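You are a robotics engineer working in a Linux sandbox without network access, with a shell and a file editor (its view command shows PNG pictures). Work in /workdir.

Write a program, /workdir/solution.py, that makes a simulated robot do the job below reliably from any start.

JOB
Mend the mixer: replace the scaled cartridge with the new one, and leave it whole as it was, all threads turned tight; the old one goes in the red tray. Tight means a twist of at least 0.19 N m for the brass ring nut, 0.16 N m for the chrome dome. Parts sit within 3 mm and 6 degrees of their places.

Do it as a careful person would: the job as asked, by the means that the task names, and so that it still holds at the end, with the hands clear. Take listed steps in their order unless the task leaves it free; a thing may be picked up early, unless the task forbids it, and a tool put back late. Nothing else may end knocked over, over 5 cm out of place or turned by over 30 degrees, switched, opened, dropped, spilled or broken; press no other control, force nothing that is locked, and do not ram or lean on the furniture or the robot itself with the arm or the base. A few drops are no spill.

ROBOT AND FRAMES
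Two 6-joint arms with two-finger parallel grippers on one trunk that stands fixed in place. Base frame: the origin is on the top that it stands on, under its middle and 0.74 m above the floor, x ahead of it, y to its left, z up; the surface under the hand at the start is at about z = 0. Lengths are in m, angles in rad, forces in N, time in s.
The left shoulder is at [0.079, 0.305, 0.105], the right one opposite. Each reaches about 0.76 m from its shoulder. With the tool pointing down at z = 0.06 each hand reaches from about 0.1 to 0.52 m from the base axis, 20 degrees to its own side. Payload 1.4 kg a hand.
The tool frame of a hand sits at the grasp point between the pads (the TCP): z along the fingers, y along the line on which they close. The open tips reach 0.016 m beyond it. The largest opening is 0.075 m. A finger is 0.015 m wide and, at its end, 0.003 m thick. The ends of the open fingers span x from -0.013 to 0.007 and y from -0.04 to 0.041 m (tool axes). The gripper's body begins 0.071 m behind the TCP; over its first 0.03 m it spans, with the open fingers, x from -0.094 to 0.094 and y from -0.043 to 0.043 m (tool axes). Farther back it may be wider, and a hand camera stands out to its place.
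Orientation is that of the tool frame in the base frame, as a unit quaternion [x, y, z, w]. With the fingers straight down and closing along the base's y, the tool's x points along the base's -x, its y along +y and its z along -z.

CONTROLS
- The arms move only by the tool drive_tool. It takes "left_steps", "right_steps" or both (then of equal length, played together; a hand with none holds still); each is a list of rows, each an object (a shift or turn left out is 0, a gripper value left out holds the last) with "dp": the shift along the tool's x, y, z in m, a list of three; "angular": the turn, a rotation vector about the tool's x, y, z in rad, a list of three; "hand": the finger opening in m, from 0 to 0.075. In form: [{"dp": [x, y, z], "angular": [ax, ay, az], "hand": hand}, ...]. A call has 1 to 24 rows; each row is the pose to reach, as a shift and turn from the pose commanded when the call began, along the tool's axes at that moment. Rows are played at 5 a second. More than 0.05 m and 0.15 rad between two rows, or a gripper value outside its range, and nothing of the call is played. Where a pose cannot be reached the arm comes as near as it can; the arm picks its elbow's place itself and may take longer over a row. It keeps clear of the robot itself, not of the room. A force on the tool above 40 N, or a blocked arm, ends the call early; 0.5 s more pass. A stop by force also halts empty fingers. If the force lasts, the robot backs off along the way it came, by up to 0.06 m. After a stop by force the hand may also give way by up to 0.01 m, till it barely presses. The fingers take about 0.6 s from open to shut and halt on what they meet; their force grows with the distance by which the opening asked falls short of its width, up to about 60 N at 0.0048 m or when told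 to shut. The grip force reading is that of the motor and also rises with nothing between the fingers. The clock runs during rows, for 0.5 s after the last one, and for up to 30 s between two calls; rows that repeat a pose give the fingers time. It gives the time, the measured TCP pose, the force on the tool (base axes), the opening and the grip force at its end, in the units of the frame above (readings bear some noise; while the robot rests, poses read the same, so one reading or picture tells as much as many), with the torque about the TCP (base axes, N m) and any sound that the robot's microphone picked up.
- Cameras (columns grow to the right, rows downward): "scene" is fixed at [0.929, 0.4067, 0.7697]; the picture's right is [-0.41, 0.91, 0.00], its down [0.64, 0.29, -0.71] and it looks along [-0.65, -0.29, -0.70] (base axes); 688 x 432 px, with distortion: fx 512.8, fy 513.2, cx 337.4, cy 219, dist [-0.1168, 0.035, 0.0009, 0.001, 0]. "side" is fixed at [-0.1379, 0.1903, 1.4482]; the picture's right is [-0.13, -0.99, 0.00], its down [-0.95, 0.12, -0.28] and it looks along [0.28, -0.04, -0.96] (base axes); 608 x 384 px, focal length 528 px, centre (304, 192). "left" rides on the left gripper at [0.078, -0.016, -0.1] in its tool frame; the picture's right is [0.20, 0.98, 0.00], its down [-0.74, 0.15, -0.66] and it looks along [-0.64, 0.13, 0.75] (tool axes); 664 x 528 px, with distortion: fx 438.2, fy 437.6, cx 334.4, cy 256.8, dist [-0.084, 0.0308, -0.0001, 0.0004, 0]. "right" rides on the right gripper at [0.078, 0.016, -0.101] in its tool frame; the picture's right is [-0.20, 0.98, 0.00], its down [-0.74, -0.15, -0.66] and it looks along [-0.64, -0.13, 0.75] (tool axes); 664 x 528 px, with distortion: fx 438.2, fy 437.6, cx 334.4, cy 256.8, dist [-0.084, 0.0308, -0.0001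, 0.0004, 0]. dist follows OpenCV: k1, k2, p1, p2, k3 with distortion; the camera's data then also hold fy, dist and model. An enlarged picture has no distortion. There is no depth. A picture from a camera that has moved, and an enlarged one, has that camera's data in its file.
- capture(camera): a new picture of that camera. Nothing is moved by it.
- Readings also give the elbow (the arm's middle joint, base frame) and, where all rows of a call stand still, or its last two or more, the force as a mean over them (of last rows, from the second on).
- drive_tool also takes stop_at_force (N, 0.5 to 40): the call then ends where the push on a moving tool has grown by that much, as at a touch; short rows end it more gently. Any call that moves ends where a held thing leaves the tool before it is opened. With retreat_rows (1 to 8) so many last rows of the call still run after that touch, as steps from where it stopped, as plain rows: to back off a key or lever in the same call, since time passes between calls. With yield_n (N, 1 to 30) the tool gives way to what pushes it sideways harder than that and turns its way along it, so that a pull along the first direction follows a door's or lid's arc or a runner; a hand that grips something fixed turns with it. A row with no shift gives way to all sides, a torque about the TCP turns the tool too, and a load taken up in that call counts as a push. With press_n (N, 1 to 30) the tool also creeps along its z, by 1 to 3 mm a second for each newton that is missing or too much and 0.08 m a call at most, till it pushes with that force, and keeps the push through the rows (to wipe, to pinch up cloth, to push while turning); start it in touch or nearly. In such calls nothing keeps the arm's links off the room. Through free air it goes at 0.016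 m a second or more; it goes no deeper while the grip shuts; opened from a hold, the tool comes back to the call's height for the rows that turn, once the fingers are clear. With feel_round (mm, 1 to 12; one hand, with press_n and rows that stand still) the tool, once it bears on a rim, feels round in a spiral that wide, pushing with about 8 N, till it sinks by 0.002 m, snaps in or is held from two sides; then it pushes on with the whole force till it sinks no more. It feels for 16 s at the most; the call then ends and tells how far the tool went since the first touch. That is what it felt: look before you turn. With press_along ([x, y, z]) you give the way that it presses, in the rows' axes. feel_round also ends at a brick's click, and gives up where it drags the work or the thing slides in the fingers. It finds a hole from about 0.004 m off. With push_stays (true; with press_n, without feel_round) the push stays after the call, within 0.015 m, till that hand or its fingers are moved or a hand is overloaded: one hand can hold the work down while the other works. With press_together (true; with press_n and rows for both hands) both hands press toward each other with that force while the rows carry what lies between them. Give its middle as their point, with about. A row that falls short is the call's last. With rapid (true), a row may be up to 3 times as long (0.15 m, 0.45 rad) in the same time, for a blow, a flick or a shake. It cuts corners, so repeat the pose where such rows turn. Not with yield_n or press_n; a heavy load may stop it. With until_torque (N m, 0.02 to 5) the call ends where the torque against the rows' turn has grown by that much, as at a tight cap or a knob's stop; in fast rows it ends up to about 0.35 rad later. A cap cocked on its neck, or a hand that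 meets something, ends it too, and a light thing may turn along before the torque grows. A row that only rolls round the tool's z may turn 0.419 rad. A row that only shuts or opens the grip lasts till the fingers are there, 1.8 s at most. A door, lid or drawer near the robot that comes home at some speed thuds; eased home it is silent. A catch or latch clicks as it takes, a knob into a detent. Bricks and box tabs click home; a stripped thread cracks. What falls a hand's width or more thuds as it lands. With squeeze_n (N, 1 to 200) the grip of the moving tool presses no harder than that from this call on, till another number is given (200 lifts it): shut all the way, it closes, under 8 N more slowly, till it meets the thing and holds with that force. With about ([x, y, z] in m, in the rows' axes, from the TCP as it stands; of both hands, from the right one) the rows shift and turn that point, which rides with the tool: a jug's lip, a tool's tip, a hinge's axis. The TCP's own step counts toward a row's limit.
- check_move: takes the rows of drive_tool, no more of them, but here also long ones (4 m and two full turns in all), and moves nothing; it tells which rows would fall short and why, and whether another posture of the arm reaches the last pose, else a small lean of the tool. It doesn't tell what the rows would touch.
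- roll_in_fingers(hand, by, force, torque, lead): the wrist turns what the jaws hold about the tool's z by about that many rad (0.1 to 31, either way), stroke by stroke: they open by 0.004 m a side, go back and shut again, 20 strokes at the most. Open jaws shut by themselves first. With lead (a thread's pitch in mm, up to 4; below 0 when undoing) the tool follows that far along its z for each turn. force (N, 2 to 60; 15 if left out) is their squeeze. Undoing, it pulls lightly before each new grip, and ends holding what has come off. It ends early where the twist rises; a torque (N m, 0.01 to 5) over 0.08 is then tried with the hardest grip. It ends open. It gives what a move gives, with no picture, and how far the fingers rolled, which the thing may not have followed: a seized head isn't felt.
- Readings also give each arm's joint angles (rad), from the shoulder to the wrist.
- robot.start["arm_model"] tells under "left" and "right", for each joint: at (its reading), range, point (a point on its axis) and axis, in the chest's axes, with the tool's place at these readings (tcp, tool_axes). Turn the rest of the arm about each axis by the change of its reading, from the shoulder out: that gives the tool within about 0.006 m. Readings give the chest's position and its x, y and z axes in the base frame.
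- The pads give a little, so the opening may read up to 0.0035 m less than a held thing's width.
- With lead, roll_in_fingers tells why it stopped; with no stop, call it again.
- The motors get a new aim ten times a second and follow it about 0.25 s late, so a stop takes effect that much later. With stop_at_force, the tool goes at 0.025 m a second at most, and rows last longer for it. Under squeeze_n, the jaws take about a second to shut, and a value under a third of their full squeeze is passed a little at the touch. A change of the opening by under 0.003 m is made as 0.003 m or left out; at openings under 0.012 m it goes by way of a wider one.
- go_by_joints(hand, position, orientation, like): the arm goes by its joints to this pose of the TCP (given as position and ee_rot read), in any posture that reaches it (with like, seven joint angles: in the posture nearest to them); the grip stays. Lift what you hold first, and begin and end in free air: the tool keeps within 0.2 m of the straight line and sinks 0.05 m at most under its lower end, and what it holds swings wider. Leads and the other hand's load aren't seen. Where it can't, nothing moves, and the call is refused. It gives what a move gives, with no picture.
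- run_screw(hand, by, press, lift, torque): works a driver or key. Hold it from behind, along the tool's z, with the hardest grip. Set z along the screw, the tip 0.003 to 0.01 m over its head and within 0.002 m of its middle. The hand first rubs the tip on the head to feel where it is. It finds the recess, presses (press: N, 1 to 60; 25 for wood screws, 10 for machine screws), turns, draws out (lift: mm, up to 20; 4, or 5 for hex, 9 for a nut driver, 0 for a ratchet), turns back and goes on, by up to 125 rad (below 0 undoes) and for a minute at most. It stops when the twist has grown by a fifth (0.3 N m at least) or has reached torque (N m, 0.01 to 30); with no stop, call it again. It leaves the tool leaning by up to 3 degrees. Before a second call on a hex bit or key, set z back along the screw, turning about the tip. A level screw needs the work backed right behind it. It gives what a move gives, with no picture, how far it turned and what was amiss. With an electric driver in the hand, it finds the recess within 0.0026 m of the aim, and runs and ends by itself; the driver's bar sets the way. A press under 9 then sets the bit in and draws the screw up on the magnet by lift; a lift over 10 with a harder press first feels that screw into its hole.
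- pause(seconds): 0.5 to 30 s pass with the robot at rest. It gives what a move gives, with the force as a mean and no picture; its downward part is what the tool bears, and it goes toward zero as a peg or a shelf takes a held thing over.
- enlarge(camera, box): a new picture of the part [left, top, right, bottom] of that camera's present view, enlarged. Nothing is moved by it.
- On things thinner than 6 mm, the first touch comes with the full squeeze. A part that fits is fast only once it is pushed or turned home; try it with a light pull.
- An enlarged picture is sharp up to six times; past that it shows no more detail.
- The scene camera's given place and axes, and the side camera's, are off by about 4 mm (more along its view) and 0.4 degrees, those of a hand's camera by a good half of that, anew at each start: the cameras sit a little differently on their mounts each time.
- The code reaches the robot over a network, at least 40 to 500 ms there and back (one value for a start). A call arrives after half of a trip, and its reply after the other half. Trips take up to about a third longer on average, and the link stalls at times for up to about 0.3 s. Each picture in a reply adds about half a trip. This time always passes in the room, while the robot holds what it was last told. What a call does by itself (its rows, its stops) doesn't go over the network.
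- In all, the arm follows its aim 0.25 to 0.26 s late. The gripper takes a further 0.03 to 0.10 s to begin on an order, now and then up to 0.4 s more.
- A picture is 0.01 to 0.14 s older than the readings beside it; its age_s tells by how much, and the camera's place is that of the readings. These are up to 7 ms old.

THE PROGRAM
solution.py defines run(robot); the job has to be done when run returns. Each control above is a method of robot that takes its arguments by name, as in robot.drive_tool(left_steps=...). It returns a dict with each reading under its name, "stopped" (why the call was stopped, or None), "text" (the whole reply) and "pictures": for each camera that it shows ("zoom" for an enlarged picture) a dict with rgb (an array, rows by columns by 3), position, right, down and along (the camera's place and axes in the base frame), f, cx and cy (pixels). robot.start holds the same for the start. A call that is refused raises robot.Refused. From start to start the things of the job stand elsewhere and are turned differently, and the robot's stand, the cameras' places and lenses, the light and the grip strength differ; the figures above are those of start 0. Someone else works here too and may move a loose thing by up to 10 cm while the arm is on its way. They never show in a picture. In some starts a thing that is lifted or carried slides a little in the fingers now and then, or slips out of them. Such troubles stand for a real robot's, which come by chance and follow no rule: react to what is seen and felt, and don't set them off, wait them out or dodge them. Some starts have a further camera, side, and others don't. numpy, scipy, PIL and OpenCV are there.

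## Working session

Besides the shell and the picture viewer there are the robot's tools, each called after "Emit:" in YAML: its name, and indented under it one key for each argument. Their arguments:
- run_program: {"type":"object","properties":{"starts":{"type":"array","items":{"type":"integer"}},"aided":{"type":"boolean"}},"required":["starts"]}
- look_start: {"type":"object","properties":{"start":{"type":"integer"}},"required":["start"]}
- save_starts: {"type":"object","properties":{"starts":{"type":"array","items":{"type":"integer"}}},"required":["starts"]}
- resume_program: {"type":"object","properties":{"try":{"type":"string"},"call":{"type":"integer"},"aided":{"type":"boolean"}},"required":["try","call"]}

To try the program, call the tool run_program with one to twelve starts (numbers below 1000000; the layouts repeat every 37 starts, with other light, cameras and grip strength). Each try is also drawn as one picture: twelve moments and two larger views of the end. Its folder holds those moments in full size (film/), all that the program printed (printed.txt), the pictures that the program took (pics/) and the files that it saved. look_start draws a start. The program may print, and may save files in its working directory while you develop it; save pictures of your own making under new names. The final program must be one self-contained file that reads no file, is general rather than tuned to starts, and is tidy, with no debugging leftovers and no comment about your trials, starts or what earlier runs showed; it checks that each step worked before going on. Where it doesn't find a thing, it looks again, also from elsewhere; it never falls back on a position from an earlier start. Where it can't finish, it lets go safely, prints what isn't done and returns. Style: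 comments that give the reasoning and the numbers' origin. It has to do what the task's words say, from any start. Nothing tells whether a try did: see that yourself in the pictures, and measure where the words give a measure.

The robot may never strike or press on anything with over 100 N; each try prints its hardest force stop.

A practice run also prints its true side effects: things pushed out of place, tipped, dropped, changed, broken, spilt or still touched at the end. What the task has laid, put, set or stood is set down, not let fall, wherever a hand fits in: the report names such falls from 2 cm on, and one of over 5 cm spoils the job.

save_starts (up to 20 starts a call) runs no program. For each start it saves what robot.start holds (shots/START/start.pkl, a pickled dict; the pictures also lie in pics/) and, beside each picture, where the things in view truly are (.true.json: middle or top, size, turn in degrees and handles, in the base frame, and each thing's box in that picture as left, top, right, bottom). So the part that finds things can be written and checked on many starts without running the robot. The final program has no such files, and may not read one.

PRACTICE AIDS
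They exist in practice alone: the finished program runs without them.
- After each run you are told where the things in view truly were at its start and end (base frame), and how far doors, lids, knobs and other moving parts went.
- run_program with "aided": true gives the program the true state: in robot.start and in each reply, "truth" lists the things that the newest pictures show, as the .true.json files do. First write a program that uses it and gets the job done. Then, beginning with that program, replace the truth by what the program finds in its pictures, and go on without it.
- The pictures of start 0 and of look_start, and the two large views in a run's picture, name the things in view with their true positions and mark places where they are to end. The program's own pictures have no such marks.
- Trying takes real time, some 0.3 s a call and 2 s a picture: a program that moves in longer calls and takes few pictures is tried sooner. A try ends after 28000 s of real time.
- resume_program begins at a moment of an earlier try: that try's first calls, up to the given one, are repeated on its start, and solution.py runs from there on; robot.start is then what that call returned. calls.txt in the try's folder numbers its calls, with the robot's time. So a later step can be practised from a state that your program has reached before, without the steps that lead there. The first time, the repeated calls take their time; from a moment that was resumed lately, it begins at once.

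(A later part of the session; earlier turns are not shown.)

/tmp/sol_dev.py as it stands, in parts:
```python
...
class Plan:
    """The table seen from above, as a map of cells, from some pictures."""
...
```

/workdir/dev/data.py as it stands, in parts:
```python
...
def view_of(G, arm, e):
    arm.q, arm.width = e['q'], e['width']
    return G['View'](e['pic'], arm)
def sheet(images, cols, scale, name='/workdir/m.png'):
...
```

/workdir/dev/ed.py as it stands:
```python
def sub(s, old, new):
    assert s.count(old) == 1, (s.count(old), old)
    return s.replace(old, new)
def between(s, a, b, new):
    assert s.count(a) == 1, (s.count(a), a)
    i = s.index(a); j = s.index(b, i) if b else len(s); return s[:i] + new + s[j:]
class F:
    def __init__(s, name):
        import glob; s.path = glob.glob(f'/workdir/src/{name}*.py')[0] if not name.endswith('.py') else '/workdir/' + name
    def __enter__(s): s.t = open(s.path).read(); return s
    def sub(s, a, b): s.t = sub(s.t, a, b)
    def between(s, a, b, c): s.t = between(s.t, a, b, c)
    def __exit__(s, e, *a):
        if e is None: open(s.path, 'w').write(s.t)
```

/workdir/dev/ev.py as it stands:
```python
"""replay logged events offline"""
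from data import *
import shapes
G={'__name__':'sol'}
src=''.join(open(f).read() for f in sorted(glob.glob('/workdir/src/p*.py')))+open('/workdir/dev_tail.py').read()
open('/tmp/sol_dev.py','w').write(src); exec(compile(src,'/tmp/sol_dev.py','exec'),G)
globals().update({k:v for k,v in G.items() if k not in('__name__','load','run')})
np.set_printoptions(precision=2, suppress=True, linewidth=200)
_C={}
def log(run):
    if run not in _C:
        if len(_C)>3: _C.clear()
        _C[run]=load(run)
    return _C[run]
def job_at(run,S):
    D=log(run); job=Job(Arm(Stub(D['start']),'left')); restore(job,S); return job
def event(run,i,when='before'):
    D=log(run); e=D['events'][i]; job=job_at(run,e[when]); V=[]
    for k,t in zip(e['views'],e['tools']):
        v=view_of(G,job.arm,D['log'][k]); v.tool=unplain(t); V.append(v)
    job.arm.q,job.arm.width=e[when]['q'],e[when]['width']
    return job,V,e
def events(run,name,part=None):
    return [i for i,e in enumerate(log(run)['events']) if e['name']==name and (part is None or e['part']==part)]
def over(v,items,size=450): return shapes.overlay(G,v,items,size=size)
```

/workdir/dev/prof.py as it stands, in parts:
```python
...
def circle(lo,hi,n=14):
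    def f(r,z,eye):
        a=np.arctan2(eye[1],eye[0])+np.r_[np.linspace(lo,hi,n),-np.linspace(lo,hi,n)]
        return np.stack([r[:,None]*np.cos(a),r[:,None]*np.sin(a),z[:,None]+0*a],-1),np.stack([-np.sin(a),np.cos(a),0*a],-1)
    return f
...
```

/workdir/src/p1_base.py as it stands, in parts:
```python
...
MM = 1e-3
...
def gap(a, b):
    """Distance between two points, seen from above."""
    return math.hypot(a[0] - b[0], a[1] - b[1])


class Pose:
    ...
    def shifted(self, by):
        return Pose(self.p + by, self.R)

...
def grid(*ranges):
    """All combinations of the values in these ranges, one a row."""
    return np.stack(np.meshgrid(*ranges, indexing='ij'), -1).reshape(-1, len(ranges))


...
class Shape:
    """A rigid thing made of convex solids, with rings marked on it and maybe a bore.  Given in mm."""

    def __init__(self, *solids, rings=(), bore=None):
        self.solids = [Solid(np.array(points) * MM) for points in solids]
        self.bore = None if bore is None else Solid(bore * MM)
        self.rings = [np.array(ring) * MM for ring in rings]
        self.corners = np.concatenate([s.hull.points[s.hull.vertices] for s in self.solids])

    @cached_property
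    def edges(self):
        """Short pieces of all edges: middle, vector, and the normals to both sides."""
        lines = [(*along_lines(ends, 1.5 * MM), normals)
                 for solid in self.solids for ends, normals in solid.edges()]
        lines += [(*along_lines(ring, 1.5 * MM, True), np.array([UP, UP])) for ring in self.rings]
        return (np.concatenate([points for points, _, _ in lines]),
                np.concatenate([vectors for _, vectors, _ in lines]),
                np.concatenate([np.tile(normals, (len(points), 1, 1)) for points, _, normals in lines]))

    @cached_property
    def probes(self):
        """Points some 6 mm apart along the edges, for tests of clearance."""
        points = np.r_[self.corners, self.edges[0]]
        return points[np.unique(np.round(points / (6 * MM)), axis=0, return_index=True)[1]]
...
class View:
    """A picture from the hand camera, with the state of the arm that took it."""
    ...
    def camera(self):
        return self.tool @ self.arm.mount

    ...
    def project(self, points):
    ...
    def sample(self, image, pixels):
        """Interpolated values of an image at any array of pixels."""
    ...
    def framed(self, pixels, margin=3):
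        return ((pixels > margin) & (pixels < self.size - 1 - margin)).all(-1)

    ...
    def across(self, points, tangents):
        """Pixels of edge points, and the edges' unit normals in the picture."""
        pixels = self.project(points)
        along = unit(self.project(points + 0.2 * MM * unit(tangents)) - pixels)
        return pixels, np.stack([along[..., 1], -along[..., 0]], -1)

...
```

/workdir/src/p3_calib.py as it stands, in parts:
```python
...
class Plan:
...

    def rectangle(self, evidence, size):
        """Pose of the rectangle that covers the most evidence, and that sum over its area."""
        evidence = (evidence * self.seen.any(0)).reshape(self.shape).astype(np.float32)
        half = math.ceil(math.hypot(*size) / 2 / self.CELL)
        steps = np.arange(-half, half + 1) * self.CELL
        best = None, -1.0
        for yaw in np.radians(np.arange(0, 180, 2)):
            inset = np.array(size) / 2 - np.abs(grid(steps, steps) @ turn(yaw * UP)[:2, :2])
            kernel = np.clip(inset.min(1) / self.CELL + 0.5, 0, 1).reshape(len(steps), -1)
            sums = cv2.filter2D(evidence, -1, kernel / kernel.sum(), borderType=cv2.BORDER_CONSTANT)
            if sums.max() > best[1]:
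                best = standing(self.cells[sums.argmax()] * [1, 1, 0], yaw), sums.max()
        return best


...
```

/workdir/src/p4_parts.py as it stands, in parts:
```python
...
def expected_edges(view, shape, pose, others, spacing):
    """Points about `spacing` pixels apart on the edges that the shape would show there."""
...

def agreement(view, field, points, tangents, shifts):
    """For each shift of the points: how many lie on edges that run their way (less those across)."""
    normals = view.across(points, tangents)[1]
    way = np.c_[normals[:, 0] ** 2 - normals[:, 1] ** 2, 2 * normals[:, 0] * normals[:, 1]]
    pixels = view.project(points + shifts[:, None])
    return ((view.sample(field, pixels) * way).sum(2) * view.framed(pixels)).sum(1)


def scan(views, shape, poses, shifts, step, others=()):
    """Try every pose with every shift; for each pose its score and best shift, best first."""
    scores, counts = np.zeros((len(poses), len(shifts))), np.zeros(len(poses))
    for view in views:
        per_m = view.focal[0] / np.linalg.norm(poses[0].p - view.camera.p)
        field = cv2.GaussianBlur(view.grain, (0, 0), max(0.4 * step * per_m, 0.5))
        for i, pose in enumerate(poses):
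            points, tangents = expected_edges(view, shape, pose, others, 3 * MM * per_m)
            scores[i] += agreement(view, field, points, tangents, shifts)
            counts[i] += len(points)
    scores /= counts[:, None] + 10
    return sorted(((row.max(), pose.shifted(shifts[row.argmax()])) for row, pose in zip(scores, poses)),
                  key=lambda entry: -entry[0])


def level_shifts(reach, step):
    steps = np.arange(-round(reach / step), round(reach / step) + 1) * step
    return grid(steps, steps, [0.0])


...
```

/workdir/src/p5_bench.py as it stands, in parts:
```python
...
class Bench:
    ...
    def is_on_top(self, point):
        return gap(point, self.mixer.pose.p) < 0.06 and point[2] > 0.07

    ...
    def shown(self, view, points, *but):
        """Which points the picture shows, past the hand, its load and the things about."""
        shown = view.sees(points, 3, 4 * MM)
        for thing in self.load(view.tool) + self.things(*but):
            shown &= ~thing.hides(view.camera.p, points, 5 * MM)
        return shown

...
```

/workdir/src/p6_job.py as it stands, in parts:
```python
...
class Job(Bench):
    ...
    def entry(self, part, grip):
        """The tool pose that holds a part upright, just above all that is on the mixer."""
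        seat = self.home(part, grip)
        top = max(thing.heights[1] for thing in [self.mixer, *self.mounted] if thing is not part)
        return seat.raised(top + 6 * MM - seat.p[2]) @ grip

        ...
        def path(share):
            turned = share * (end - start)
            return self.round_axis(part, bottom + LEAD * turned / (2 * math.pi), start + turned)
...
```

Emit:
run_program:
  starts: [127,128,129,130,131,132,133,134,135,136,138,139]
  aided: true

```text
start 127: the program ran to its end; ended at 103 s after 67 calls; force stops 0; side effects: none; picture: runs/037_start127/film.png
truly, at the start (base frame, m): new cartridge middle [0.131, 0.407, 0.018], turned -91.0 degrees; chrome dome middle [0.382, 0.247, 0.126], turned 161.0 degrees; tap lever middle [0.348, 0.259, 0.152], turned 161.0 degrees; scrap top [0.36, 0.445, 0.014], turned -90.0 degrees; red tray middle [0.36, 0.445, 0.023], turned -90.0 degrees; basin mixer middle [0.365, 0.253, 0.064], turned 161.0 degrees; tap board middle [0.32, 0.22, 0.005], turned -90.0 degrees; basin mixer leaflet middle [0.603, -0.1, 0.133], turned -87.0 degrees; yellow t-shirt middle [0.49, 0.632, 0.022], its own corners (two of the hem, then the upper outer ends) [[0.513, 0.581, 0.003], [0.484, 0.636, 0.002], [0.552, 0.664, 0.001], [0.375, 0.588, 0.002]], the middle of its top edge [0.455, 0.677, 0.002], 22% lying open
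truly, at the end (base frame, m): new cartridge middle [0.131, 0.407, 0.018], turned -91.0 degrees; brass ring nut middle [0.382, 0.247, 0.121], turned 161.0 degrees; chrome dome middle [0.382, 0.247, 0.126], turned 161.0 degrees; tap lever middle [0.36, 0.253, 0.132], turned 160.0 degrees; scaled cartridge middle [0.382, 0.246, 0.113], turned 163.0 degrees; scrap top [0.36, 0.445, 0.014], turned -90.0 degrees; basin mixer leaflet middle [0.603, -0.1, 0.133], turned -87.0 degrees; basin mixer middle [0.365, 0.253, 0.064], turned 161.0 degrees; red tray middle [0.36, 0.445, 0.023], turned -90.0 degrees; tap board middle [0.32, 0.22, 0.005], turned -90.0 degrees; yellow t-shirt middle [0.49, 0.632, 0.022], its own corners (two of the hem, then the upper outer ends) [[0.513, 0.581, 0.003], [0.484, 0.636, 0.002], [0.552, 0.664, 0.001], [0.375, 0.588, 0.002]], the middle of its top edge [0.455, 0.677, 0.002], 22% lying open
truly, parts that move: iron heat dial turns from 0 (shut) to 270 (open) degrees: 0 at the start, 0 to 0 on the way, 0 at the end
calls 67 views 24 real 156 cpu 12

start 128: the program ran to its end; ended at 110 s after 67 calls; force stops 0; side effects: none; picture: runs/037_start128/film.png
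truly, at the start (base frame, m): new cartridge middle [0.211, 0.374, 0.047], turned -80.0 degrees; chrome dome middle [0.335, 0.195, 0.126], turned -180.0 degrees; tap lever middle [0.299, 0.195, 0.152], turned -180.0 degrees; scrap top [0.36, 0.345, 0.014], turned -90.0 degrees; red tray middle [0.36, 0.345, 0.023], turned -90.0 degrees; basin mixer middle [0.317, 0.195, 0.064], turned -180.0 degrees; basin mixer leaflet middle [0.579, -0.181, 0.133], turned -88.0 degrees; tap board middle [0.32, 0.12, 0.005], turned -90.0 degrees; yellow t-shirt middle [0.49, 0.532, 0.022], its own corners (two of the hem, then the upper outer ends) [[0.513, 0.481, 0.003], [0.484, 0.536, 0.002], [0.552, 0.564, 0.001], [0.375, 0.488, 0.002]], the middle of its top edge [0.455, 0.577, 0.002], 22% lying open
truly, at the end (base frame, m): new cartridge middle [0.211, 0.374, 0.047], turned -80.0 degrees; chrome dome middle [0.335, 0.195, 0.126], turned 180.0 degrees; tap lever middle [0.294, 0.195, 0.128], turned 177.0 degrees; scaled cartridge middle [0.335, 0.194, 0.113], turned 180.0 degrees; scrap top [0.36, 0.345, 0.014], turned -90.0 degrees; basin mixer leaflet middle [0.579, -0.181, 0.133], turned -88.0 degrees; basin mixer middle [0.317, 0.195, 0.064], turned 180.0 degrees; tap board middle [0.32, 0.12, 0.005], turned -90.0 degrees; red tray middle [0.36, 0.345, 0.023], turned -90.0 degrees
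calls 67 views 24 real 157 cpu 13

start 129: the program ran to its end; ended at 506 s after 243 calls; force stops 0; side effects: bm worn was dropped, not set down; picture: runs/037_start129/film.png
truly, at the start (base frame, m): new cartridge middle [0.133, 0.26, 0.017], turned -95.0 degrees; chrome dome middle [0.335, 0.195, 0.126], turned -180.0 degrees; tap lever middle [0.299, 0.195, 0.152], turned -180.0 degrees; scrap top [0.36, 0.345, 0.014], turned -90.0 degrees; red tray middle [0.36, 0.345, 0.023], turned -90.0 degrees; basin mixer middle [0.317, 0.195, 0.064], turned -180.0 degrees; tap board middle [0.32, 0.12, 0.005], turned -90.0 degrees; basin mixer leaflet middle [0.608, -0.173, 0.133], turned -90.0 degrees; yellow t-shirt middle [0.49, 0.532, 0.022], its own corners (two of the hem, then the upper outer ends) [[0.513, 0.481, 0.003], [0.484, 0.536, 0.002], [0.552, 0.564, 0.001], [0.375, 0.488, 0.002]], the middle of its top edge [0.455, 0.577, 0.002], 22% lying open
truly, at the end (base frame, m): new cartridge middle [0.265, 0.118, 0.028], turned -106.0 degrees; brass ring nut middle [0.287, 0.071, 0.019], turned -11.0 degrees; chrome dome middle [0.26, 0.334, 0.018], turned 174.0 degrees; tap lever middle [0.332, 0.309, 0.031], turned -93.0 degrees; scaled cartridge middle [0.251, -0.019, 0.027], turned 159.0 degrees; scrap top [0.358, 0.347, 0.014], turned -91.0 degrees; basin mixer leaflet middle [0.608, -0.173, 0.133], turned -90.0 degrees; basin mixer middle [0.317, 0.195, 0.064], turned -180.0 degrees; red tray middle [0.358, 0.347, 0.023], turned -91.0 degrees; tap board middle [0.32, 0.12, 0.005], turned -90.0 degrees
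calls 243 views 56 real 799 cpu 24

start 130: the program ran to its end; ended at 119 s after 68 calls; force stops 0; side effects: none; picture: runs/037_start130/film.png
truly, at the start (base frame, m): new cartridge middle [0.214, 0.402, 0.047], turned -84.0 degrees; chrome dome middle [0.335, 0.195, 0.126], turned -180.0 degrees; tap lever middle [0.299, 0.195, 0.152], turned -180.0 degrees; scrap top [0.36, 0.345, 0.014], turned -90.0 degrees; red tray middle [0.36, 0.345, 0.023], turned -90.0 degrees; basin mixer middle [0.317, 0.195, 0.064], turned -180.0 degrees; basin mixer leaflet middle [0.593, -0.227, 0.133], turned -93.0 degrees; tap board middle [0.32, 0.12, 0.005], turned -90.0 degrees; yellow t-shirt middle [0.49, 0.532, 0.022], its own corners (two of the hem, then the upper outer ends) [[0.513, 0.481, 0.003], [0.484, 0.536, 0.002], [0.552, 0.564, 0.001], [0.375, 0.488, 0.002]], the middle of its top edge [0.455, 0.577, 0.002], 22% lying open
truly, at the end (base frame, m): new cartridge middle [0.214, 0.402, 0.047], turned -84.0 degrees; chrome dome middle [0.335, 0.195, 0.126], turned -180.0 degrees; tap lever middle [0.299, 0.195, 0.153], turned 180.0 degrees; scrap top [0.36, 0.345, 0.014], turned -90.0 degrees; basin mixer leaflet middle [0.593, -0.227, 0.133], turned -93.0 degrees; basin mixer middle [0.317, 0.195, 0.064], turned -180.0 degrees; tap board middle [0.32, 0.12, 0.005], turned -90.0 degrees; red tray middle [0.36, 0.345, 0.023], turned -90.0 degrees
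calls 68 views 24 real 172 cpu 13

start 131: the program ran to its end; ended at 519 s after 277 calls; force stops 0; side effects: none; picture: runs/037_start131/film.png
truly, at the start (base frame, m): new cartridge middle [0.217, 0.384, 0.047], turned -91.0 degrees; chrome dome middle [0.335, 0.195, 0.126], turned -180.0 degrees; tap lever middle [0.299, 0.195, 0.152], turned -180.0 degrees; scrap top [0.36, 0.345, 0.014], turned -90.0 degrees; red tray middle [0.36, 0.345, 0.023], turned -90.0 degrees; basin mixer middle [0.317, 0.195, 0.064], turned -180.0 degrees; basin mixer leaflet middle [0.601, -0.219, 0.133], turned -93.0 degrees; tap board middle [0.32, 0.12, 0.005], turned -90.0 degrees; yellow t-shirt middle [0.49, 0.532, 0.022], its own corners (two of the hem, then the upper outer ends) [[0.513, 0.481, 0.003], [0.484, 0.536, 0.002], [0.552, 0.564, 0.001], [0.375, 0.488, 0.002]], the middle of its top edge [0.455, 0.577, 0.002], 22% lying open
truly, at the end (base frame, m): new cartridge middle [0.323, 0.035, 0.047], turned -135.0 degrees; brass ring nut middle [0.273, 0.026, 0.055], turned 180.0 degrees; chrome dome middle [0.482, 0.346, 0.008], turned -103.0 degrees; tap lever middle [0.332, 0.411, 0.036], turned 99.0 degrees; scaled cartridge middle [0.273, 0.024, 0.047], turned 163.0 degrees; scrap top [0.359, 0.346, 0.014], turned -90.0 degrees; basin mixer leaflet middle [0.601, -0.219, 0.133], turned -93.0 degrees; basin mixer middle [0.314, 0.196, 0.064], turned -179.0 degrees; tap board middle [0.32, 0.12, 0.005], turned -90.0 degrees; red tray middle [0.359, 0.346, 0.023], turned -90.0 degrees
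calls 277 views 65 real 885 cpu 27

start 132: the program ran to its end; ended at 489 s after 248 calls; force stops 0; side effects: bm worn was dropped, not set down; picture: runs/037_start132/film.png
truly, at the start (base frame, m): new cartridge middle [0.14, 0.441, 0.018], turned -91.0 degrees; chrome dome middle [0.382, 0.247, 0.126], turned 161.0 degrees; tap lever middle [0.348, 0.259, 0.152], turned 161.0 degrees; scrap top [0.36, 0.445, 0.014], turned -90.0 degrees; red tray middle [0.36, 0.445, 0.023], turned -90.0 degrees; basin mixer middle [0.365, 0.253, 0.064], turned 161.0 degrees; tap board middle [0.32, 0.22, 0.005], turned -90.0 degrees; basin mixer leaflet middle [0.599, -0.066, 0.133], turned -86.0 degrees; yellow t-shirt middle [0.49, 0.632, 0.022], its own corners (two of the hem, then the upper outer ends) [[0.513, 0.581, 0.003], [0.484, 0.636, 0.002], [0.552, 0.664, 0.001], [0.375, 0.588, 0.002]], the middle of its top edge [0.455, 0.677, 0.002], 22% lying open; iron middle [0.741, -0.52, 0.196], turned -90.0 degrees
truly, at the end (base frame, m): new cartridge middle [0.293, 0.141, 0.044], turned -23.0 degrees; brass ring nut middle [0.328, 0.332, 0.027], turned -96.0 degrees; chrome dome middle [0.279, 0.128, 0.018], turned -109.0 degrees; tap lever middle [0.264, 0.059, 0.022], turned 172.0 degrees; scaled cartridge middle [0.375, 0.432, 0.051], turned -162.0 degrees; scrap top [0.36, 0.445, 0.014], turned -90.0 degrees; tap board middle [0.32, 0.22, 0.005], turned -90.0 degrees; basin mixer leaflet middle [0.599, -0.066, 0.133], turned -86.0 degrees; basin mixer middle [0.365, 0.253, 0.064], turned 161.0 degrees; iron middle [0.741, -0.52, 0.196], turned -90.0 degrees; red tray middle [0.36, 0.445, 0.023], turned -90.0 degrees
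calls 248 views 56 real 787 cpu 24

start 133: the program ran to its end; ended at 400 s after 231 calls; force stops 0; side effects: bm nut on the floor; picture: runs/037_start133/film.png
truly, at the start (base frame, m): new cartridge middle [0.221, 0.41, 0.047], turned -140.0 degrees; chrome dome middle [0.335, 0.195, 0.126], turned -180.0 degrees; tap lever middle [0.299, 0.195, 0.152], turned -180.0 degrees; scrap top [0.36, 0.345, 0.014], turned -90.0 degrees; red tray middle [0.36, 0.345, 0.023], turned -90.0 degrees; basin mixer middle [0.317, 0.195, 0.064], turned -180.0 degrees; basin mixer leaflet middle [0.577, -0.181, 0.133], turned -93.0 degrees; tap board middle [0.32, 0.12, 0.005], turned -90.0 degrees; yellow t-shirt middle [0.49, 0.532, 0.022], its own corners (two of the hem, then the upper outer ends) [[0.513, 0.481, 0.003], [0.484, 0.536, 0.002], [0.552, 0.564, 0.001], [0.375, 0.488, 0.002]], the middle of its top edge [0.455, 0.577, 0.002], 22% lying open
truly, at the end (base frame, m): new cartridge middle [0.22, 0.41, 0.047], turned -140.0 degrees; chrome dome middle [0.221, 0.173, 0.018], turned 59.0 degrees; tap lever middle [0.254, 0.195, 0.1], turned 180.0 degrees; scaled cartridge middle [0.032, 0.095, 0.017], turned 9.0 degrees; scrap top [0.36, 0.345, 0.014], turned -90.0 degrees; basin mixer leaflet middle [0.577, -0.181, 0.133], turned -93.0 degrees; tap board middle [0.32, 0.12, 0.005], turned -90.0 degrees
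calls 231 views 45 real 667 cpu 23

start 134: the program ran to its end; ended at 111 s after 68 calls; force stops 0; side effects: none; picture: runs/037_start134/film.png
truly, at the start (base frame, m): new cartridge middle [0.22, 0.384, 0.047], turned 26.0 degrees; chrome dome middle [0.335, 0.195, 0.126], turned -180.0 degrees; tap lever middle [0.299, 0.195, 0.152], turned -180.0 degrees; scrap top [0.36, 0.345, 0.014], turned -90.0 degrees; red tray middle [0.36, 0.345, 0.023], turned -90.0 degrees; basin mixer middle [0.317, 0.195, 0.064], turned -180.0 degrees; basin mixer leaflet middle [0.592, -0.219, 0.133], turned -89.0 degrees; tap board middle [0.32, 0.12, 0.005], turned -90.0 degrees; yellow t-shirt middle [0.49, 0.532, 0.022], its own corners (two of the hem, then the upper outer ends) [[0.513, 0.481, 0.003], [0.484, 0.536, 0.002], [0.552, 0.564, 0.001], [0.375, 0.488, 0.002]], the middle of its top edge [0.455, 0.577, 0.002], 22% lying open
truly, at the end (base frame, m): new cartridge middle [0.22, 0.384, 0.047], turned 26.0 degrees; brass ring nut middle [0.335, 0.195, 0.121], turned -180.0 degrees; chrome dome middle [0.335, 0.195, 0.126], turned -180.0 degrees; tap lever middle [0.29, 0.192, 0.127], turned -180.0 degrees; scaled cartridge middle [0.335, 0.194, 0.113], turned 180.0 degrees; scrap top [0.36, 0.345, 0.014], turned -90.0 degrees; basin mixer leaflet middle [0.592, -0.219, 0.133], turned -89.0 degrees; basin mixer middle [0.317, 0.195, 0.064], turned -180.0 degrees; tap board middle [0.32, 0.12, 0.005], turned -90.0 degrees; red tray middle [0.36, 0.345, 0.023], turned -90.0 degrees
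calls 68 views 24 real 164 cpu 13

start 135: the program ran to its end; ended at 123 s after 68 calls; force stops 0; side effects: none; picture: runs/037_start135/film.png
truly, at the start (base frame, m): new cartridge middle [0.241, 0.385, 0.047], turned -142.0 degrees; chrome dome middle [0.335, 0.195, 0.126], turned -180.0 degrees; tap lever middle [0.299, 0.195, 0.152], turned -180.0 degrees; scrap top [0.36, 0.345, 0.014], turned -90.0 degrees; red tray middle [0.36, 0.345, 0.023], turned -90.0 degrees; basin mixer middle [0.317, 0.195, 0.064], turned -180.0 degrees; basin mixer leaflet middle [0.6, -0.221, 0.133], turned -91.0 degrees; tap board middle [0.32, 0.12, 0.005], turned -90.0 degrees; yellow t-shirt middle [0.49, 0.532, 0.022], its own corners (two of the hem, then the upper outer ends) [[0.513, 0.481, 0.003], [0.484, 0.536, 0.002], [0.552, 0.564, 0.001], [0.375, 0.488, 0.002]], the middle of its top edge [0.455, 0.577, 0.002], 22% lying open
truly, at the end (base frame, m): new cartridge middle [0.241, 0.385, 0.047], turned -142.0 degrees; chrome dome middle [0.335, 0.195, 0.126], turned -180.0 degrees; tap lever middle [0.299, 0.194, 0.153], turned -179.0 degrees; scrap top [0.36, 0.345, 0.014], turned -90.0 degrees; basin mixer leaflet middle [0.6, -0.221, 0.133], turned -91.0 degrees; basin mixer middle [0.317, 0.195, 0.064], turned -180.0 degrees; tap board middle [0.32, 0.12, 0.005], turned -90.0 degrees; red tray middle [0.36, 0.345, 0.023], turned -90.0 degrees
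calls 68 views 24 real 173 cpu 13

start 136: the program ran to its end; ended at 393 s after 217 calls; force stops 0; side effects: none; picture: runs/037_start136/film.png
truly, at the start (base frame, m): new cartridge middle [0.237, 0.37, 0.047], turned -108.0 degrees; chrome dome middle [0.335, 0.195, 0.126], turned -180.0 degrees; tap lever middle [0.299, 0.195, 0.152], turned -180.0 degrees; scrap top [0.36, 0.345, 0.014], turned -90.0 degrees; red tray middle [0.36, 0.345, 0.023], turned -90.0 degrees; basin mixer middle [0.317, 0.195, 0.064], turned -180.0 degrees; basin mixer leaflet middle [0.59, -0.202, 0.133], turned -86.0 degrees; tap board middle [0.32, 0.12, 0.005], turned -90.0 degrees; yellow t-shirt middle [0.49, 0.532, 0.022], its own corners (two of the hem, then the upper outer ends) [[0.513, 0.481, 0.003], [0.484, 0.536, 0.002], [0.552, 0.564, 0.001], [0.375, 0.488, 0.002]], the middle of its top edge [0.455, 0.577, 0.002], 22% lying open
truly, at the end (base frame, m): new cartridge middle [0.524, 0.401, 0.02], turned 9.0 degrees; brass ring nut middle [0.335, 0.195, 0.121], turned -180.0 degrees; chrome dome middle [0.523, 0.402, 0.021], turned 89.0 degrees; tap lever middle [0.312, 0.131, 0.032], turned 149.0 degrees; scaled cartridge middle [0.335, 0.194, 0.113], turned -180.0 degrees; scrap top [0.36, 0.345, 0.014], turned -90.0 degrees; basin mixer leaflet middle [0.59, -0.202, 0.133], turned -86.0 degrees; red tray middle [0.36, 0.345, 0.023], turned -90.0 degrees; yellow t-shirt middle [0.49, 0.532, 0.022], its own corners (two of the hem, then the upper outer ends) [[0.513, 0.481, 0.003], [0.484, 0.536, 0.002], [0.552, 0.564, 0.001], [0.375, 0.488, 0.002]], the middle of its top edge [0.455, 0.577, 0.002], 22% lying open; basin mixer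 middle [0.317, 0.195, 0.064], turned -180.0 degrees; tap board middle [0.32, 0.12, 0.005], turned -90.0 degrees
calls 217 views 54 real 604 cpu 23

start 138: the program ran to its end; ended at 450 s after 241 calls; force stops 0; side effects: bm lever was dropped, not set down; bm worn was dropped, not set down; bm new was dropped, not set down; bm nut was dropped, not set down; picture: runs/037_start138/film.png
truly, at the start (base frame, m): new cartridge middle [0.237, 0.296, 0.047], turned -59.0 degrees; chrome dome middle [0.335, 0.195, 0.126], turned -180.0 degrees; tap lever middle [0.299, 0.195, 0.152], turned -180.0 degrees; scrap top [0.36, 0.345, 0.014], turned -90.0 degrees; red tray middle [0.36, 0.345, 0.023], turned -90.0 degrees; basin mixer middle [0.317, 0.195, 0.064], turned -180.0 degrees; basin mixer leaflet middle [0.566, -0.267, 0.133], turned -90.0 degrees; tap board middle [0.32, 0.12, 0.005], turned -90.0 degrees; yellow t-shirt middle [0.49, 0.532, 0.022], its own corners (two of the hem, then the upper outer ends) [[0.513, 0.481, 0.003], [0.484, 0.536, 0.002], [0.552, 0.564, 0.001], [0.375, 0.488, 0.002]], the middle of its top edge [0.455, 0.577, 0.002], 22% lying open
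truly, at the end (base frame, m): new cartridge middle [0.146, 0.046, 0.017], turned 114.0 degrees; brass ring nut middle [0.284, 0.06, 0.019], turned -7.0 degrees; chrome dome middle [0.527, 0.336, 0.008], turned 133.0 degrees; tap lever middle [0.276, 0.164, 0.035], turned 116.0 degrees; scaled cartridge middle [0.48, 0.129, 0.017], turned -2.0 degrees; scrap top [0.36, 0.345, 0.014], turned -90.0 degrees; basin mixer leaflet middle [0.566, -0.267, 0.133], turned -90.0 degrees; tap board middle [0.32, 0.12, 0.005], turned -90.0 degrees; basin mixer middle [0.317, 0.195, 0.064], turned -180.0 degrees
calls 241 views 56 real 733 cpu 23

start 139: the program ran to its end; ended at 502 s after 241 calls; force stops 0; side effects: bm worn was dropped, not set down; picture: runs/037_start139/film.png
truly, at the start (base frame, m): new cartridge middle [0.236, 0.478, 0.047], turned 165.0 degrees; chrome dome middle [0.382, 0.247, 0.126], turned 161.0 degrees; tap lever middle [0.348, 0.259, 0.152], turned 161.0 degrees; scrap top [0.36, 0.445, 0.014], turned -90.0 degrees; red tray middle [0.36, 0.445, 0.023], turned -90.0 degrees; basin mixer middle [0.365, 0.253, 0.064], turned 161.0 degrees; tap board middle [0.32, 0.22, 0.005], turned -90.0 degrees; basin mixer leaflet middle [0.61, -0.114, 0.133], turned -90.0 degrees; yellow t-shirt middle [0.49, 0.632, 0.022], its own corners (two of the hem, then the upper outer ends) [[0.513, 0.581, 0.003], [0.484, 0.636, 0.002], [0.552, 0.664, 0.001], [0.375, 0.588, 0.002]], the middle of its top edge [0.455, 0.677, 0.002], 22% lying open; iron middle [0.741, -0.52, 0.196], turned -90.0 degrees; iron heat dial middle [0.742, -0.535, 0.199], turned to 0.0 degrees (shut 0.0, open 270.0)
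truly, at the end (base frame, m): new cartridge middle [0.424, 0.111, 0.027], turned -115.0 degrees; brass ring nut middle [0.311, 0.135, 0.029], turned -119.0 degrees; chrome dome middle [0.283, 0.043, 0.018], turned 97.0 degrees; tap lever middle [0.371, 0.415, 0.03], turned -133.0 degrees; scaled cartridge middle [0.327, 0.125, 0.028], turned -120.0 degrees; scrap top [0.37, 0.451, 0.014], turned -84.0 degrees; basin mixer middle [0.365, 0.253, 0.064], turned 161.0 degrees; tap board middle [0.32, 0.22, 0.005], turned -90.0 degrees; basin mixer leaflet middle [0.61, -0.114, 0.133], turned -90.0 degrees; red tray middle [0.37, 0.451, 0.023], turned -84.0 degrees; iron middle [0.741, -0.52, 0.196], turned -90.0 degrees; iron heat dial middle [0.742, -0.535, 0.199], turned to 0.0 degrees (shut 0.0, open 270.0)
truly, parts that move: iron heat dial turns from 0 (shut) to 270 (open) degrees: 0 at the start, 0 to 0 on the way, 0 at the end
calls 241 views 56 real 810 cpu 23
```

```bash
cd /workdir/runs && grep -H "limp\|tossed\|mishap" 037_*/notes.txt | sed 's/037_start//; s/.notes.txt//' | cut -c1-150; cd ../dev; cat > d26.py <<'E'
from ev import *
import os
RUNS=sorted(os.path.basename(p) for p in glob.glob('/workdir/runs/037_*'))
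tiles=[]
for r in RUNS:
    for i in events(r,'toss','lever'):
        job,V,e=event(r,i); 
        for v in V[e['nover']:][:2]:
            im=cv2.resize(v.rgb,(300,238),interpolation=cv2.INTER_AREA); cv2.putText(im,f"{r[-3:]} t={e['truth']['lever']['tilt']}",(5,18),0,0.6,(255,255,0),2); tiles.append(im)
sheet(tiles,6,1)
E
python d26.py
```

```text
127:[ 48]   limp true lever d=[24.   2.2 87. ] yaw=18 tilt=70 0.0448
127:[ 61] == tossed lever true lever d=[11.8 -6.5 71. ] yaw=-1 tilt=81 [0.36, 0.253, 0.132]
128:[ 48]   limp true lever d=[  5.   -0.4 112. ] yaw=1 tilt=38 0.0446
128:[ 61] == tossed lever true lever d=[-5.  -1.9 69. ] yaw=-3 tilt=59 [0.294, 0.195, 0.128]
129:[ 60] == tossed lever true lever d=[ -1.1 150.   14. ] yaw=87 tilt=1 [0.332, 0.309, 0.031]
129:[107] == tossed dome true dome d=[-75. 138.  10.] yaw=-6 tilt=180 [0.26, 0.333, 0.018]
129:[170] == tossed nut true nut d=[ -48. -124.   10.] yaw=169 tilt=180 [0.287, 0.071, 0.019]
129:[201] == tossed old true old d=[ -84. -214.    5.] yaw=-21 tilt=90 [0.251, -0.019, 0.027]
129:[236] == tossed new true new d=[-70. -77.   6.] yaw=74 tilt=90 [0.265, 0.118, 0.028]
130:[ 48]   limp true lever d=[ -2.   0. 166.] yaw=0 tilt=0 0.0448
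130:[ 61] == tossed lever true lever d=[ -0.   0. 137.] yaw=0 tilt=0 [0.299, 0.195, 0.153]
131:[ 61] == tossed lever true lever d=[  3.9 181.7  13. ] yaw=-79 tilt=7 [0.332, 0.412, 0.036]
131:[110] == tossed dome true dome d=[147. 151.   0.] yaw=77 tilt=180 [0.482, 0.346, 0.008]
131:[157]   mishap ['a move ended early: stopped in row 2 (left hand): the held thing left the tool; the commanded pose is now the measured one'] a mo
131:[169] == tossed nut true nut d=[  0.   0. 117.] yaw=4 tilt=0 [0.335, 0.195, 0.126]
131:[202] == tossed old true old d=[ -59.  -172.3   10. ] yaw=-18 tilt=0 [0.273, 0.024, 0.047]
131:[271] == tossed new true new d=[  -9.  -161.3   10. ] yaw=44 tilt=0 [0.323, 0.035, 0.047]
132:[ 61] == tossed lever true lever d=[ -82.4 -193.2    2. ] yaw=11 tilt=176 [0.264, 0.059, 0.022]
132:[108] == tossed dome true dome d=[-112.  -118.1   10. ] yaw=121 tilt=180 [0.27, 0.129, 0.018]
132:[174] == tossed nut true nut d=[-54.   84.9   7. ] yaw=103 tilt=151 [0.328, 0.332, 0.027]
132:[208] == tossed old true old d=[ -7.  184.9  14. ] yaw=37 tilt=0 [0.375, 0.432, 0.051]
132:[241] == tossed new true new d=[ -89.  -106.1    4. ] yaw=176 tilt=60 [0.293, 0.141, 0.044]
133:[ 48]   limp true lever d=[  3.  -1. 132.] yaw=0 tilt=20 0.0448
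133:[ 61] == tossed lever true lever d=[-45.   0.  73.] yaw=0 tilt=11 [0.254, 0.195, 0.1]
133:[109] == tossed dome true dome d=[-114.  -22.   10.] yaw=-121 tilt=180 [0.221, 0.173, 0.018]
133:[172] == tossed nut true nut(old) d=[ 363. -685. -748.] yaw=-3 tilt=94 [0.698, -0.49, -0.721]
133:[199] == tossed old true old d=[-303. -100.   -9.] yaw=-171 tilt=90 [0.032, 0.095, 0.017]
133:[231]   mishap ['a move ended early: out of reach'] a move ended early: out of reach
134:[ 48]   limp true lever d=[ 9.9  0.1 95. ] yaw=5 tilt=45 0.0446
134:[ 62] == tossed lever true lever d=[-9. -3. 69.] yaw=0 tilt=56 [0.29, 0.192, 0.127]
135:[ 47]   limp true lever d=[ -1.   0. 152.] yaw=0 tilt=7 0.0449
135:[ 61] == tossed lever true lever d=[ -0.   -0.4 137. ] yaw=1 tilt=0 [0.299, 0.194, 0.153]
136:[ 62] == tossed lever true lever d=[  7.9 -82.5  -3. ] yaw=-31 tilt=161 [0.312, 0.131, 0.032]
136:[109] == tossed dome true dome d=[ -2.  -5. 113.] yaw=-168 tilt=34 [0.333, 0.19, 0.137]
136:[125]   mishap ['the fingers missed the ring nut'] the fingers missed the ring nut
136:[136]   mishap ['the fingers missed the scaled cartridge'] the fingers missed the scaled cartridge
136:[210] == tossed new true new d=[189. 206. -14.] yaw=-171 tilt=115 [0.524, 0.401, 0.02]
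138:[ 60] == tossed lever true lever d=[-41.2 -65.4  13. ] yaw=-64 tilt=175 [0.278, 0.162, 0.034]
138:[108] == tossed dome true dome d=[192. 141.   0.] yaw=-47 tilt=0 [0.527, 0.336, 0.008]
138:[170] == tossed nut true nut d=[ -51. -135.   10.] yaw=173 tilt=0 [0.284, 0.06, 0.019]
138:[202] == tossed old true old d=[145. -66.  -8.] yaw=178 tilt=90 [0.48, 0.129, 0.017]
138:[234] == tossed new true new d=[-189. -149.   -8.] yaw=-66 tilt=90 [0.146, 0.046, 0.017]
139:[ 61] == tossed lever true lever d=[ 13.5 194.2  14. ] yaw=66 tilt=0 [0.371, 0.415, 0.03]
139:[108] == tossed dome true dome d=[ -99.  -204.1   10. ] yaw=-64 tilt=180 [0.283, 0.043, 0.018]
139:[169] == tossed nut true nut d=[ -0.   -0.1 117. ] yaw=29 tilt=0 [0.382, 0.247, 0.126]
139:[202] == tossed old true old d=[ -55.  -122.1    3. ] yaw=79 tilt=89 [0.327, 0.125, 0.028]
139:[235] == tossed new true new d=[  42.  -136.1    1. ] yaw=84 tilt=90 [0.424, 0.111, 0.027]
```

View /workdir/m.png

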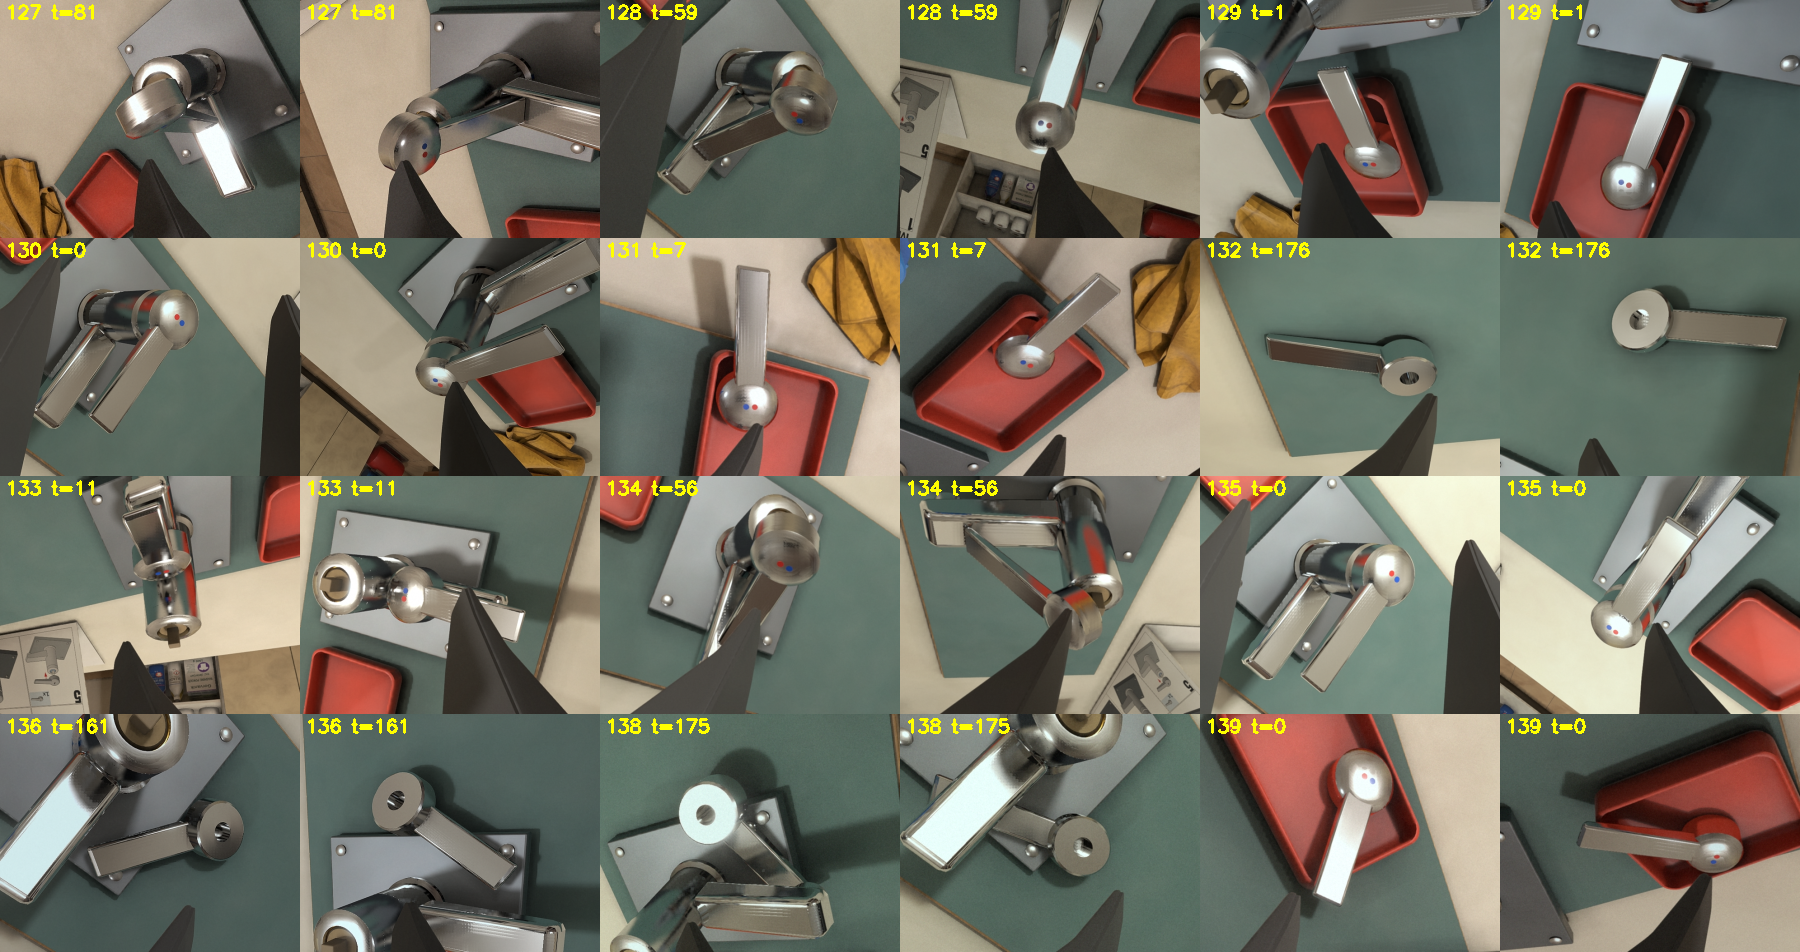

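```bash
cd /workdir/dev && cat > e3.py <<'E'
from ed import *
with F('p1') as f:
    f.sub('''    @cached_property
    def colours(self):''', '''    @cached_property
    def busy(self):
        """How dense the edges are round each pixel, from 0 on a plain surface up to 1."""
        return cv2.GaussianBlur((np.linalg.norm(self.grain, axis=2) > 0.6).astype(np.float32), (0, 0), 6)

    @cached_property
    def colours(self):''')
with F('p3') as f:
    f.sub('''    def rectangle(self, evidence, size):''', '''    def busy(self, unseen):
        """How dense the edges are at each cell, in the picture that shows it plainest."""
        values = [view.sample(view.busy, view.project(self.cells)) for view in self.views]
        return np.where(self.seen.any(0), np.where(self.seen, values, 1).min(0), unseen)

    def blobs(self, evidence):
        """The middles of the patches where the evidence is above zero, the weightiest first."""
        evidence = cv2.GaussianBlur(evidence.reshape(self.shape).astype(np.float32), (0, 0), 1.5)
        count, labels = cv2.connectedComponents((evidence > 0).astype(np.uint8))
        weights = [(evidence * (labels == label)).ravel() for label in range(1, count)]
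        return [(w.sum(), w @ self.cells / w.sum()) for w in sorted(weights, key=lambda w: -w.sum())]

    def rectangle(self, evidence, size):''')
with F('p4') as f:
    f.sub('''def level_shifts(reach''', '''def sweep(views, shape, poses, middle, reach, step=3 * MM):
    """Like `scan`, for very many poses round one middle, shifted in all three directions.

    Seen from afar a shift only moves the outline across the picture, so many shifts look alike.
    """
    steps = np.arange(-round(reach / step), round(reach / step) + 1) * step
    shifts, looks = grid(steps, steps, steps), []
    for view in views:
        per_m = view.focal[0] / np.linalg.norm(middle - view.camera.p)
        moves = (view.project(middle + shifts) - view.project(middle)) / (0.7 * step * per_m)
        moves, which = np.unique(np.round(moves), axis=0, return_inverse=True)
        field = cv2.GaussianBlur(view.grain, (0, 0), 0.4 * step * per_m) * view.framed(view.pixels)[..., None]
        looks.append((view, per_m, field, moves * 0.7 * step * per_m, which.ravel()))
    found = []
    for pose in poses:
        scores, count = np.zeros(len(shifts)), 0
        for view, per_m, field, moves, which in looks:
            points, tangents = expected_edges(view, shape, pose, (), 4 * MM * per_m)
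            pixels, normals = view.across(points, tangents)
            scores += np.einsum('snk,nk->s', view.sample(field, pixels + moves[:, None]), doubled(normals))[which]
            count += len(points)
        found.append((scores.max() / (count + 30), pose.shifted(shifts[scores.argmax()])))
    return sorted(found, key=lambda entry: -entry[0])


def level_shifts(reach''')
    f.between('def agreement', 'def scan', '''def doubled(normals):
    """Directions in the form in which `View.grain` holds them."""
    return np.c_[normals[:, 0] ** 2 - normals[:, 1] ** 2, 2 * normals[:, 0] * normals[:, 1]]


def agreement(view, field, points, tangents, shifts):
    """For each shift of the points: how many lie on edges that run their way (less those across)."""
    pixels = view.project(points + shifts[:, None])
    way = doubled(view.across(points, tangents)[1])
    return ((view.sample(field, pixels) * way).sum(2) * view.framed(pixels)).sum(1)


''')
    f.sub("field = cv2.GaussianBlur(view.grain, (0, 0), 0.4 * step * per_m) * view.framed(view.pixels)[..., None]\n", "field = cv2.GaussianBlur(view.grain, (0, 0), 0.4 * step * per_m)\n        field[[0, -1]] = field[:, [0, -1]] = 0\n")
E
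python e3.py && cat > d27.py <<'E'
from ev import *
import os
RUNS=sorted(os.path.basename(p) for p in glob.glob('/workdir/runs/037_*'))
tiles=[]
def places(self,part,views,first,middle,reach):
    plan=Plan(views,middle,reach,20*MM)
    plan.seen=np.array([self.shown(v,plan.cells,part) for v in views])
    now=plan.busy(0); before=Plan(first,middle,reach,20*MM).busy(0)
    return plan,now,before
for r in RUNS:
    for i in events(r,'toss'):
        job,V,e=event(r,i); part=getattr(job,e['part']); D=log(r)
        if job.is_on_top(e['centre']): continue
        first=[view_of(G,job.arm,x) for x in D['log'][:e['nsurvey']]]
        plan,now,before=places(job,part,V[:e['nover']],first,e['near'],0.24)
        B=plan.blobs(now-1.5*before-0.1)
        print(r[-3:],e['part'],'dist',round(gap(e['near'],e['centre'])*1e3),[(round(float(w),1),round(gap(p,e['centre'])*1e3)) for w,p in B[:5]])
        if len(tiles)<15:
            im=np.dstack([now,before,before*0]).reshape(*plan.shape,3); im=np.clip(im*500,0,255).astype(np.uint8); im[~plan.seen.any(0).reshape(plan.shape)]=(0,0,90)
            c=((e['centre']-plan.cells[0])/plan.CELL).astype(int); cv2.circle(im,(int(c[1]),int(c[0])),12,(255,255,255),1); tiles.append(im)
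sheet(tiles,5,2)
E
time python d27.py
```

```text
129 lever dist 4 [(51.8, 35), (21.5, 304), (10.8, 185), (6.9, 45), (3.8, 257)]
129 dome dist 39 [(103.7, 7), (44.3, 82), (21.5, 174), (4.6, 289), (2.1, 107)]
129 nut dist 75 [(96.1, 281), (74.4, 5), (51.3, 273), (21.0, 144), (11.1, 210)]
129 old dist 87 [(89.2, 10), (76.6, 94), (58.8, 238), (44.2, 136), (12.8, 209)]
129 new dist 9 [(193.8, 20), (81.0, 141), (33.5, 226), (17.0, 257), (15.6, 249)]
131 lever dist 76 [(44.5, 42), (28.4, 170), (26.2, 38), (9.0, 255), (1.2, 156)]
131 dome dist 120 [(73.8, 7), (58.7, 212), (42.8, 145), (30.6, 196), (11.8, 316)]
131 old dist 39 [(76.6, 7), (34.3, 162), (24.4, 162), (14.3, 255), (2.3, 226)]
131 new dist 42 [(150.5, 30), (25.6, 190), (24.4, 176), (2.4, 189), (2.3, 250)]
132 lever dist 90 [(73.8, 14), (17.7, 196), (6.8, 127), (5.3, 247), (0.9, 220)]
132 dome dist 40 [(84.5, 5), (72.4, 73), (15.5, 282), (12.2, 135), (1.5, 224)]
132 nut dist 45 [(49.2, 9), (39.9, 201), (5.9, 139), (4.9, 100), (3.4, 266)]
132 old dist 49 [(49.7, 6), (44.5, 108), (6.6, 197), (4.3, 209), (0.3, 144)]
132 new dist 12 [(78.2, 87), (74.7, 16), (45.0, 199), (14.8, 122), (10.2, 272)]
133 lever dist 79 [(24.1, 54), (0.8, 270), (0.8, 310), (0.6, 139), (0.2, 189)]
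133 dome dist 54 [(83.1, 17), (16.3, 276), (0.6, 187), (0.1, 224), (0.1, 63)]
133 old dist 210 [(165.8, 73), (77.9, 190), (15.7, 137), (15.1, 251), (0.4, 361)]
136 lever dist 22 [(67.1, 30), (30.4, 131), (21.0, 261), (8.1, 159), (2.0, 255)]
136 new dist 153 [(75.9, 7), (18.3, 211), (1.1, 310), (0.4, 353), (0.1, 337)]
138 lever dist 74 [(142.6, 313), (27.0, 258), (22.0, 48), (17.5, 79), (8.9, 287)]
138 dome dist 184 [(91.2, 10), (14.4, 368), (12.3, 319), (1.9, 258), (1.6, 322)]
138 nut dist 42 [(86.0, 10), (69.1, 343), (15.8, 197), (4.1, 136), (1.5, 184)]
138 old dist 204 [(110.6, 8), (78.2, 210), (17.2, 195), (7.6, 289), (0.8, 254)]
138 new dist 102 [(93.3, 140), (85.8, 331), (66.8, 4), (10.1, 161), (10.0, 148)]
139 lever dist 66 [(49.7, 22), (37.9, 65), (12.4, 191), (11.3, 182), (1.0, 164)]
139 dome dist 59 [(87.9, 5), (12.9, 220), (3.9, 291), (1.5, 158), (0.5, 312)]
139 old dist 13 [(112.2, 11), (89.2, 97), (12.7, 151), (2.1, 154), (1.9, 234)]
139 new dist 93 [(207.9, 66), (90.2, 162), (9.3, 215), (9.2, 275), (7.7, 324)]
real	0m35.905s
user	0m45.129s
sys	0m0.690s
```

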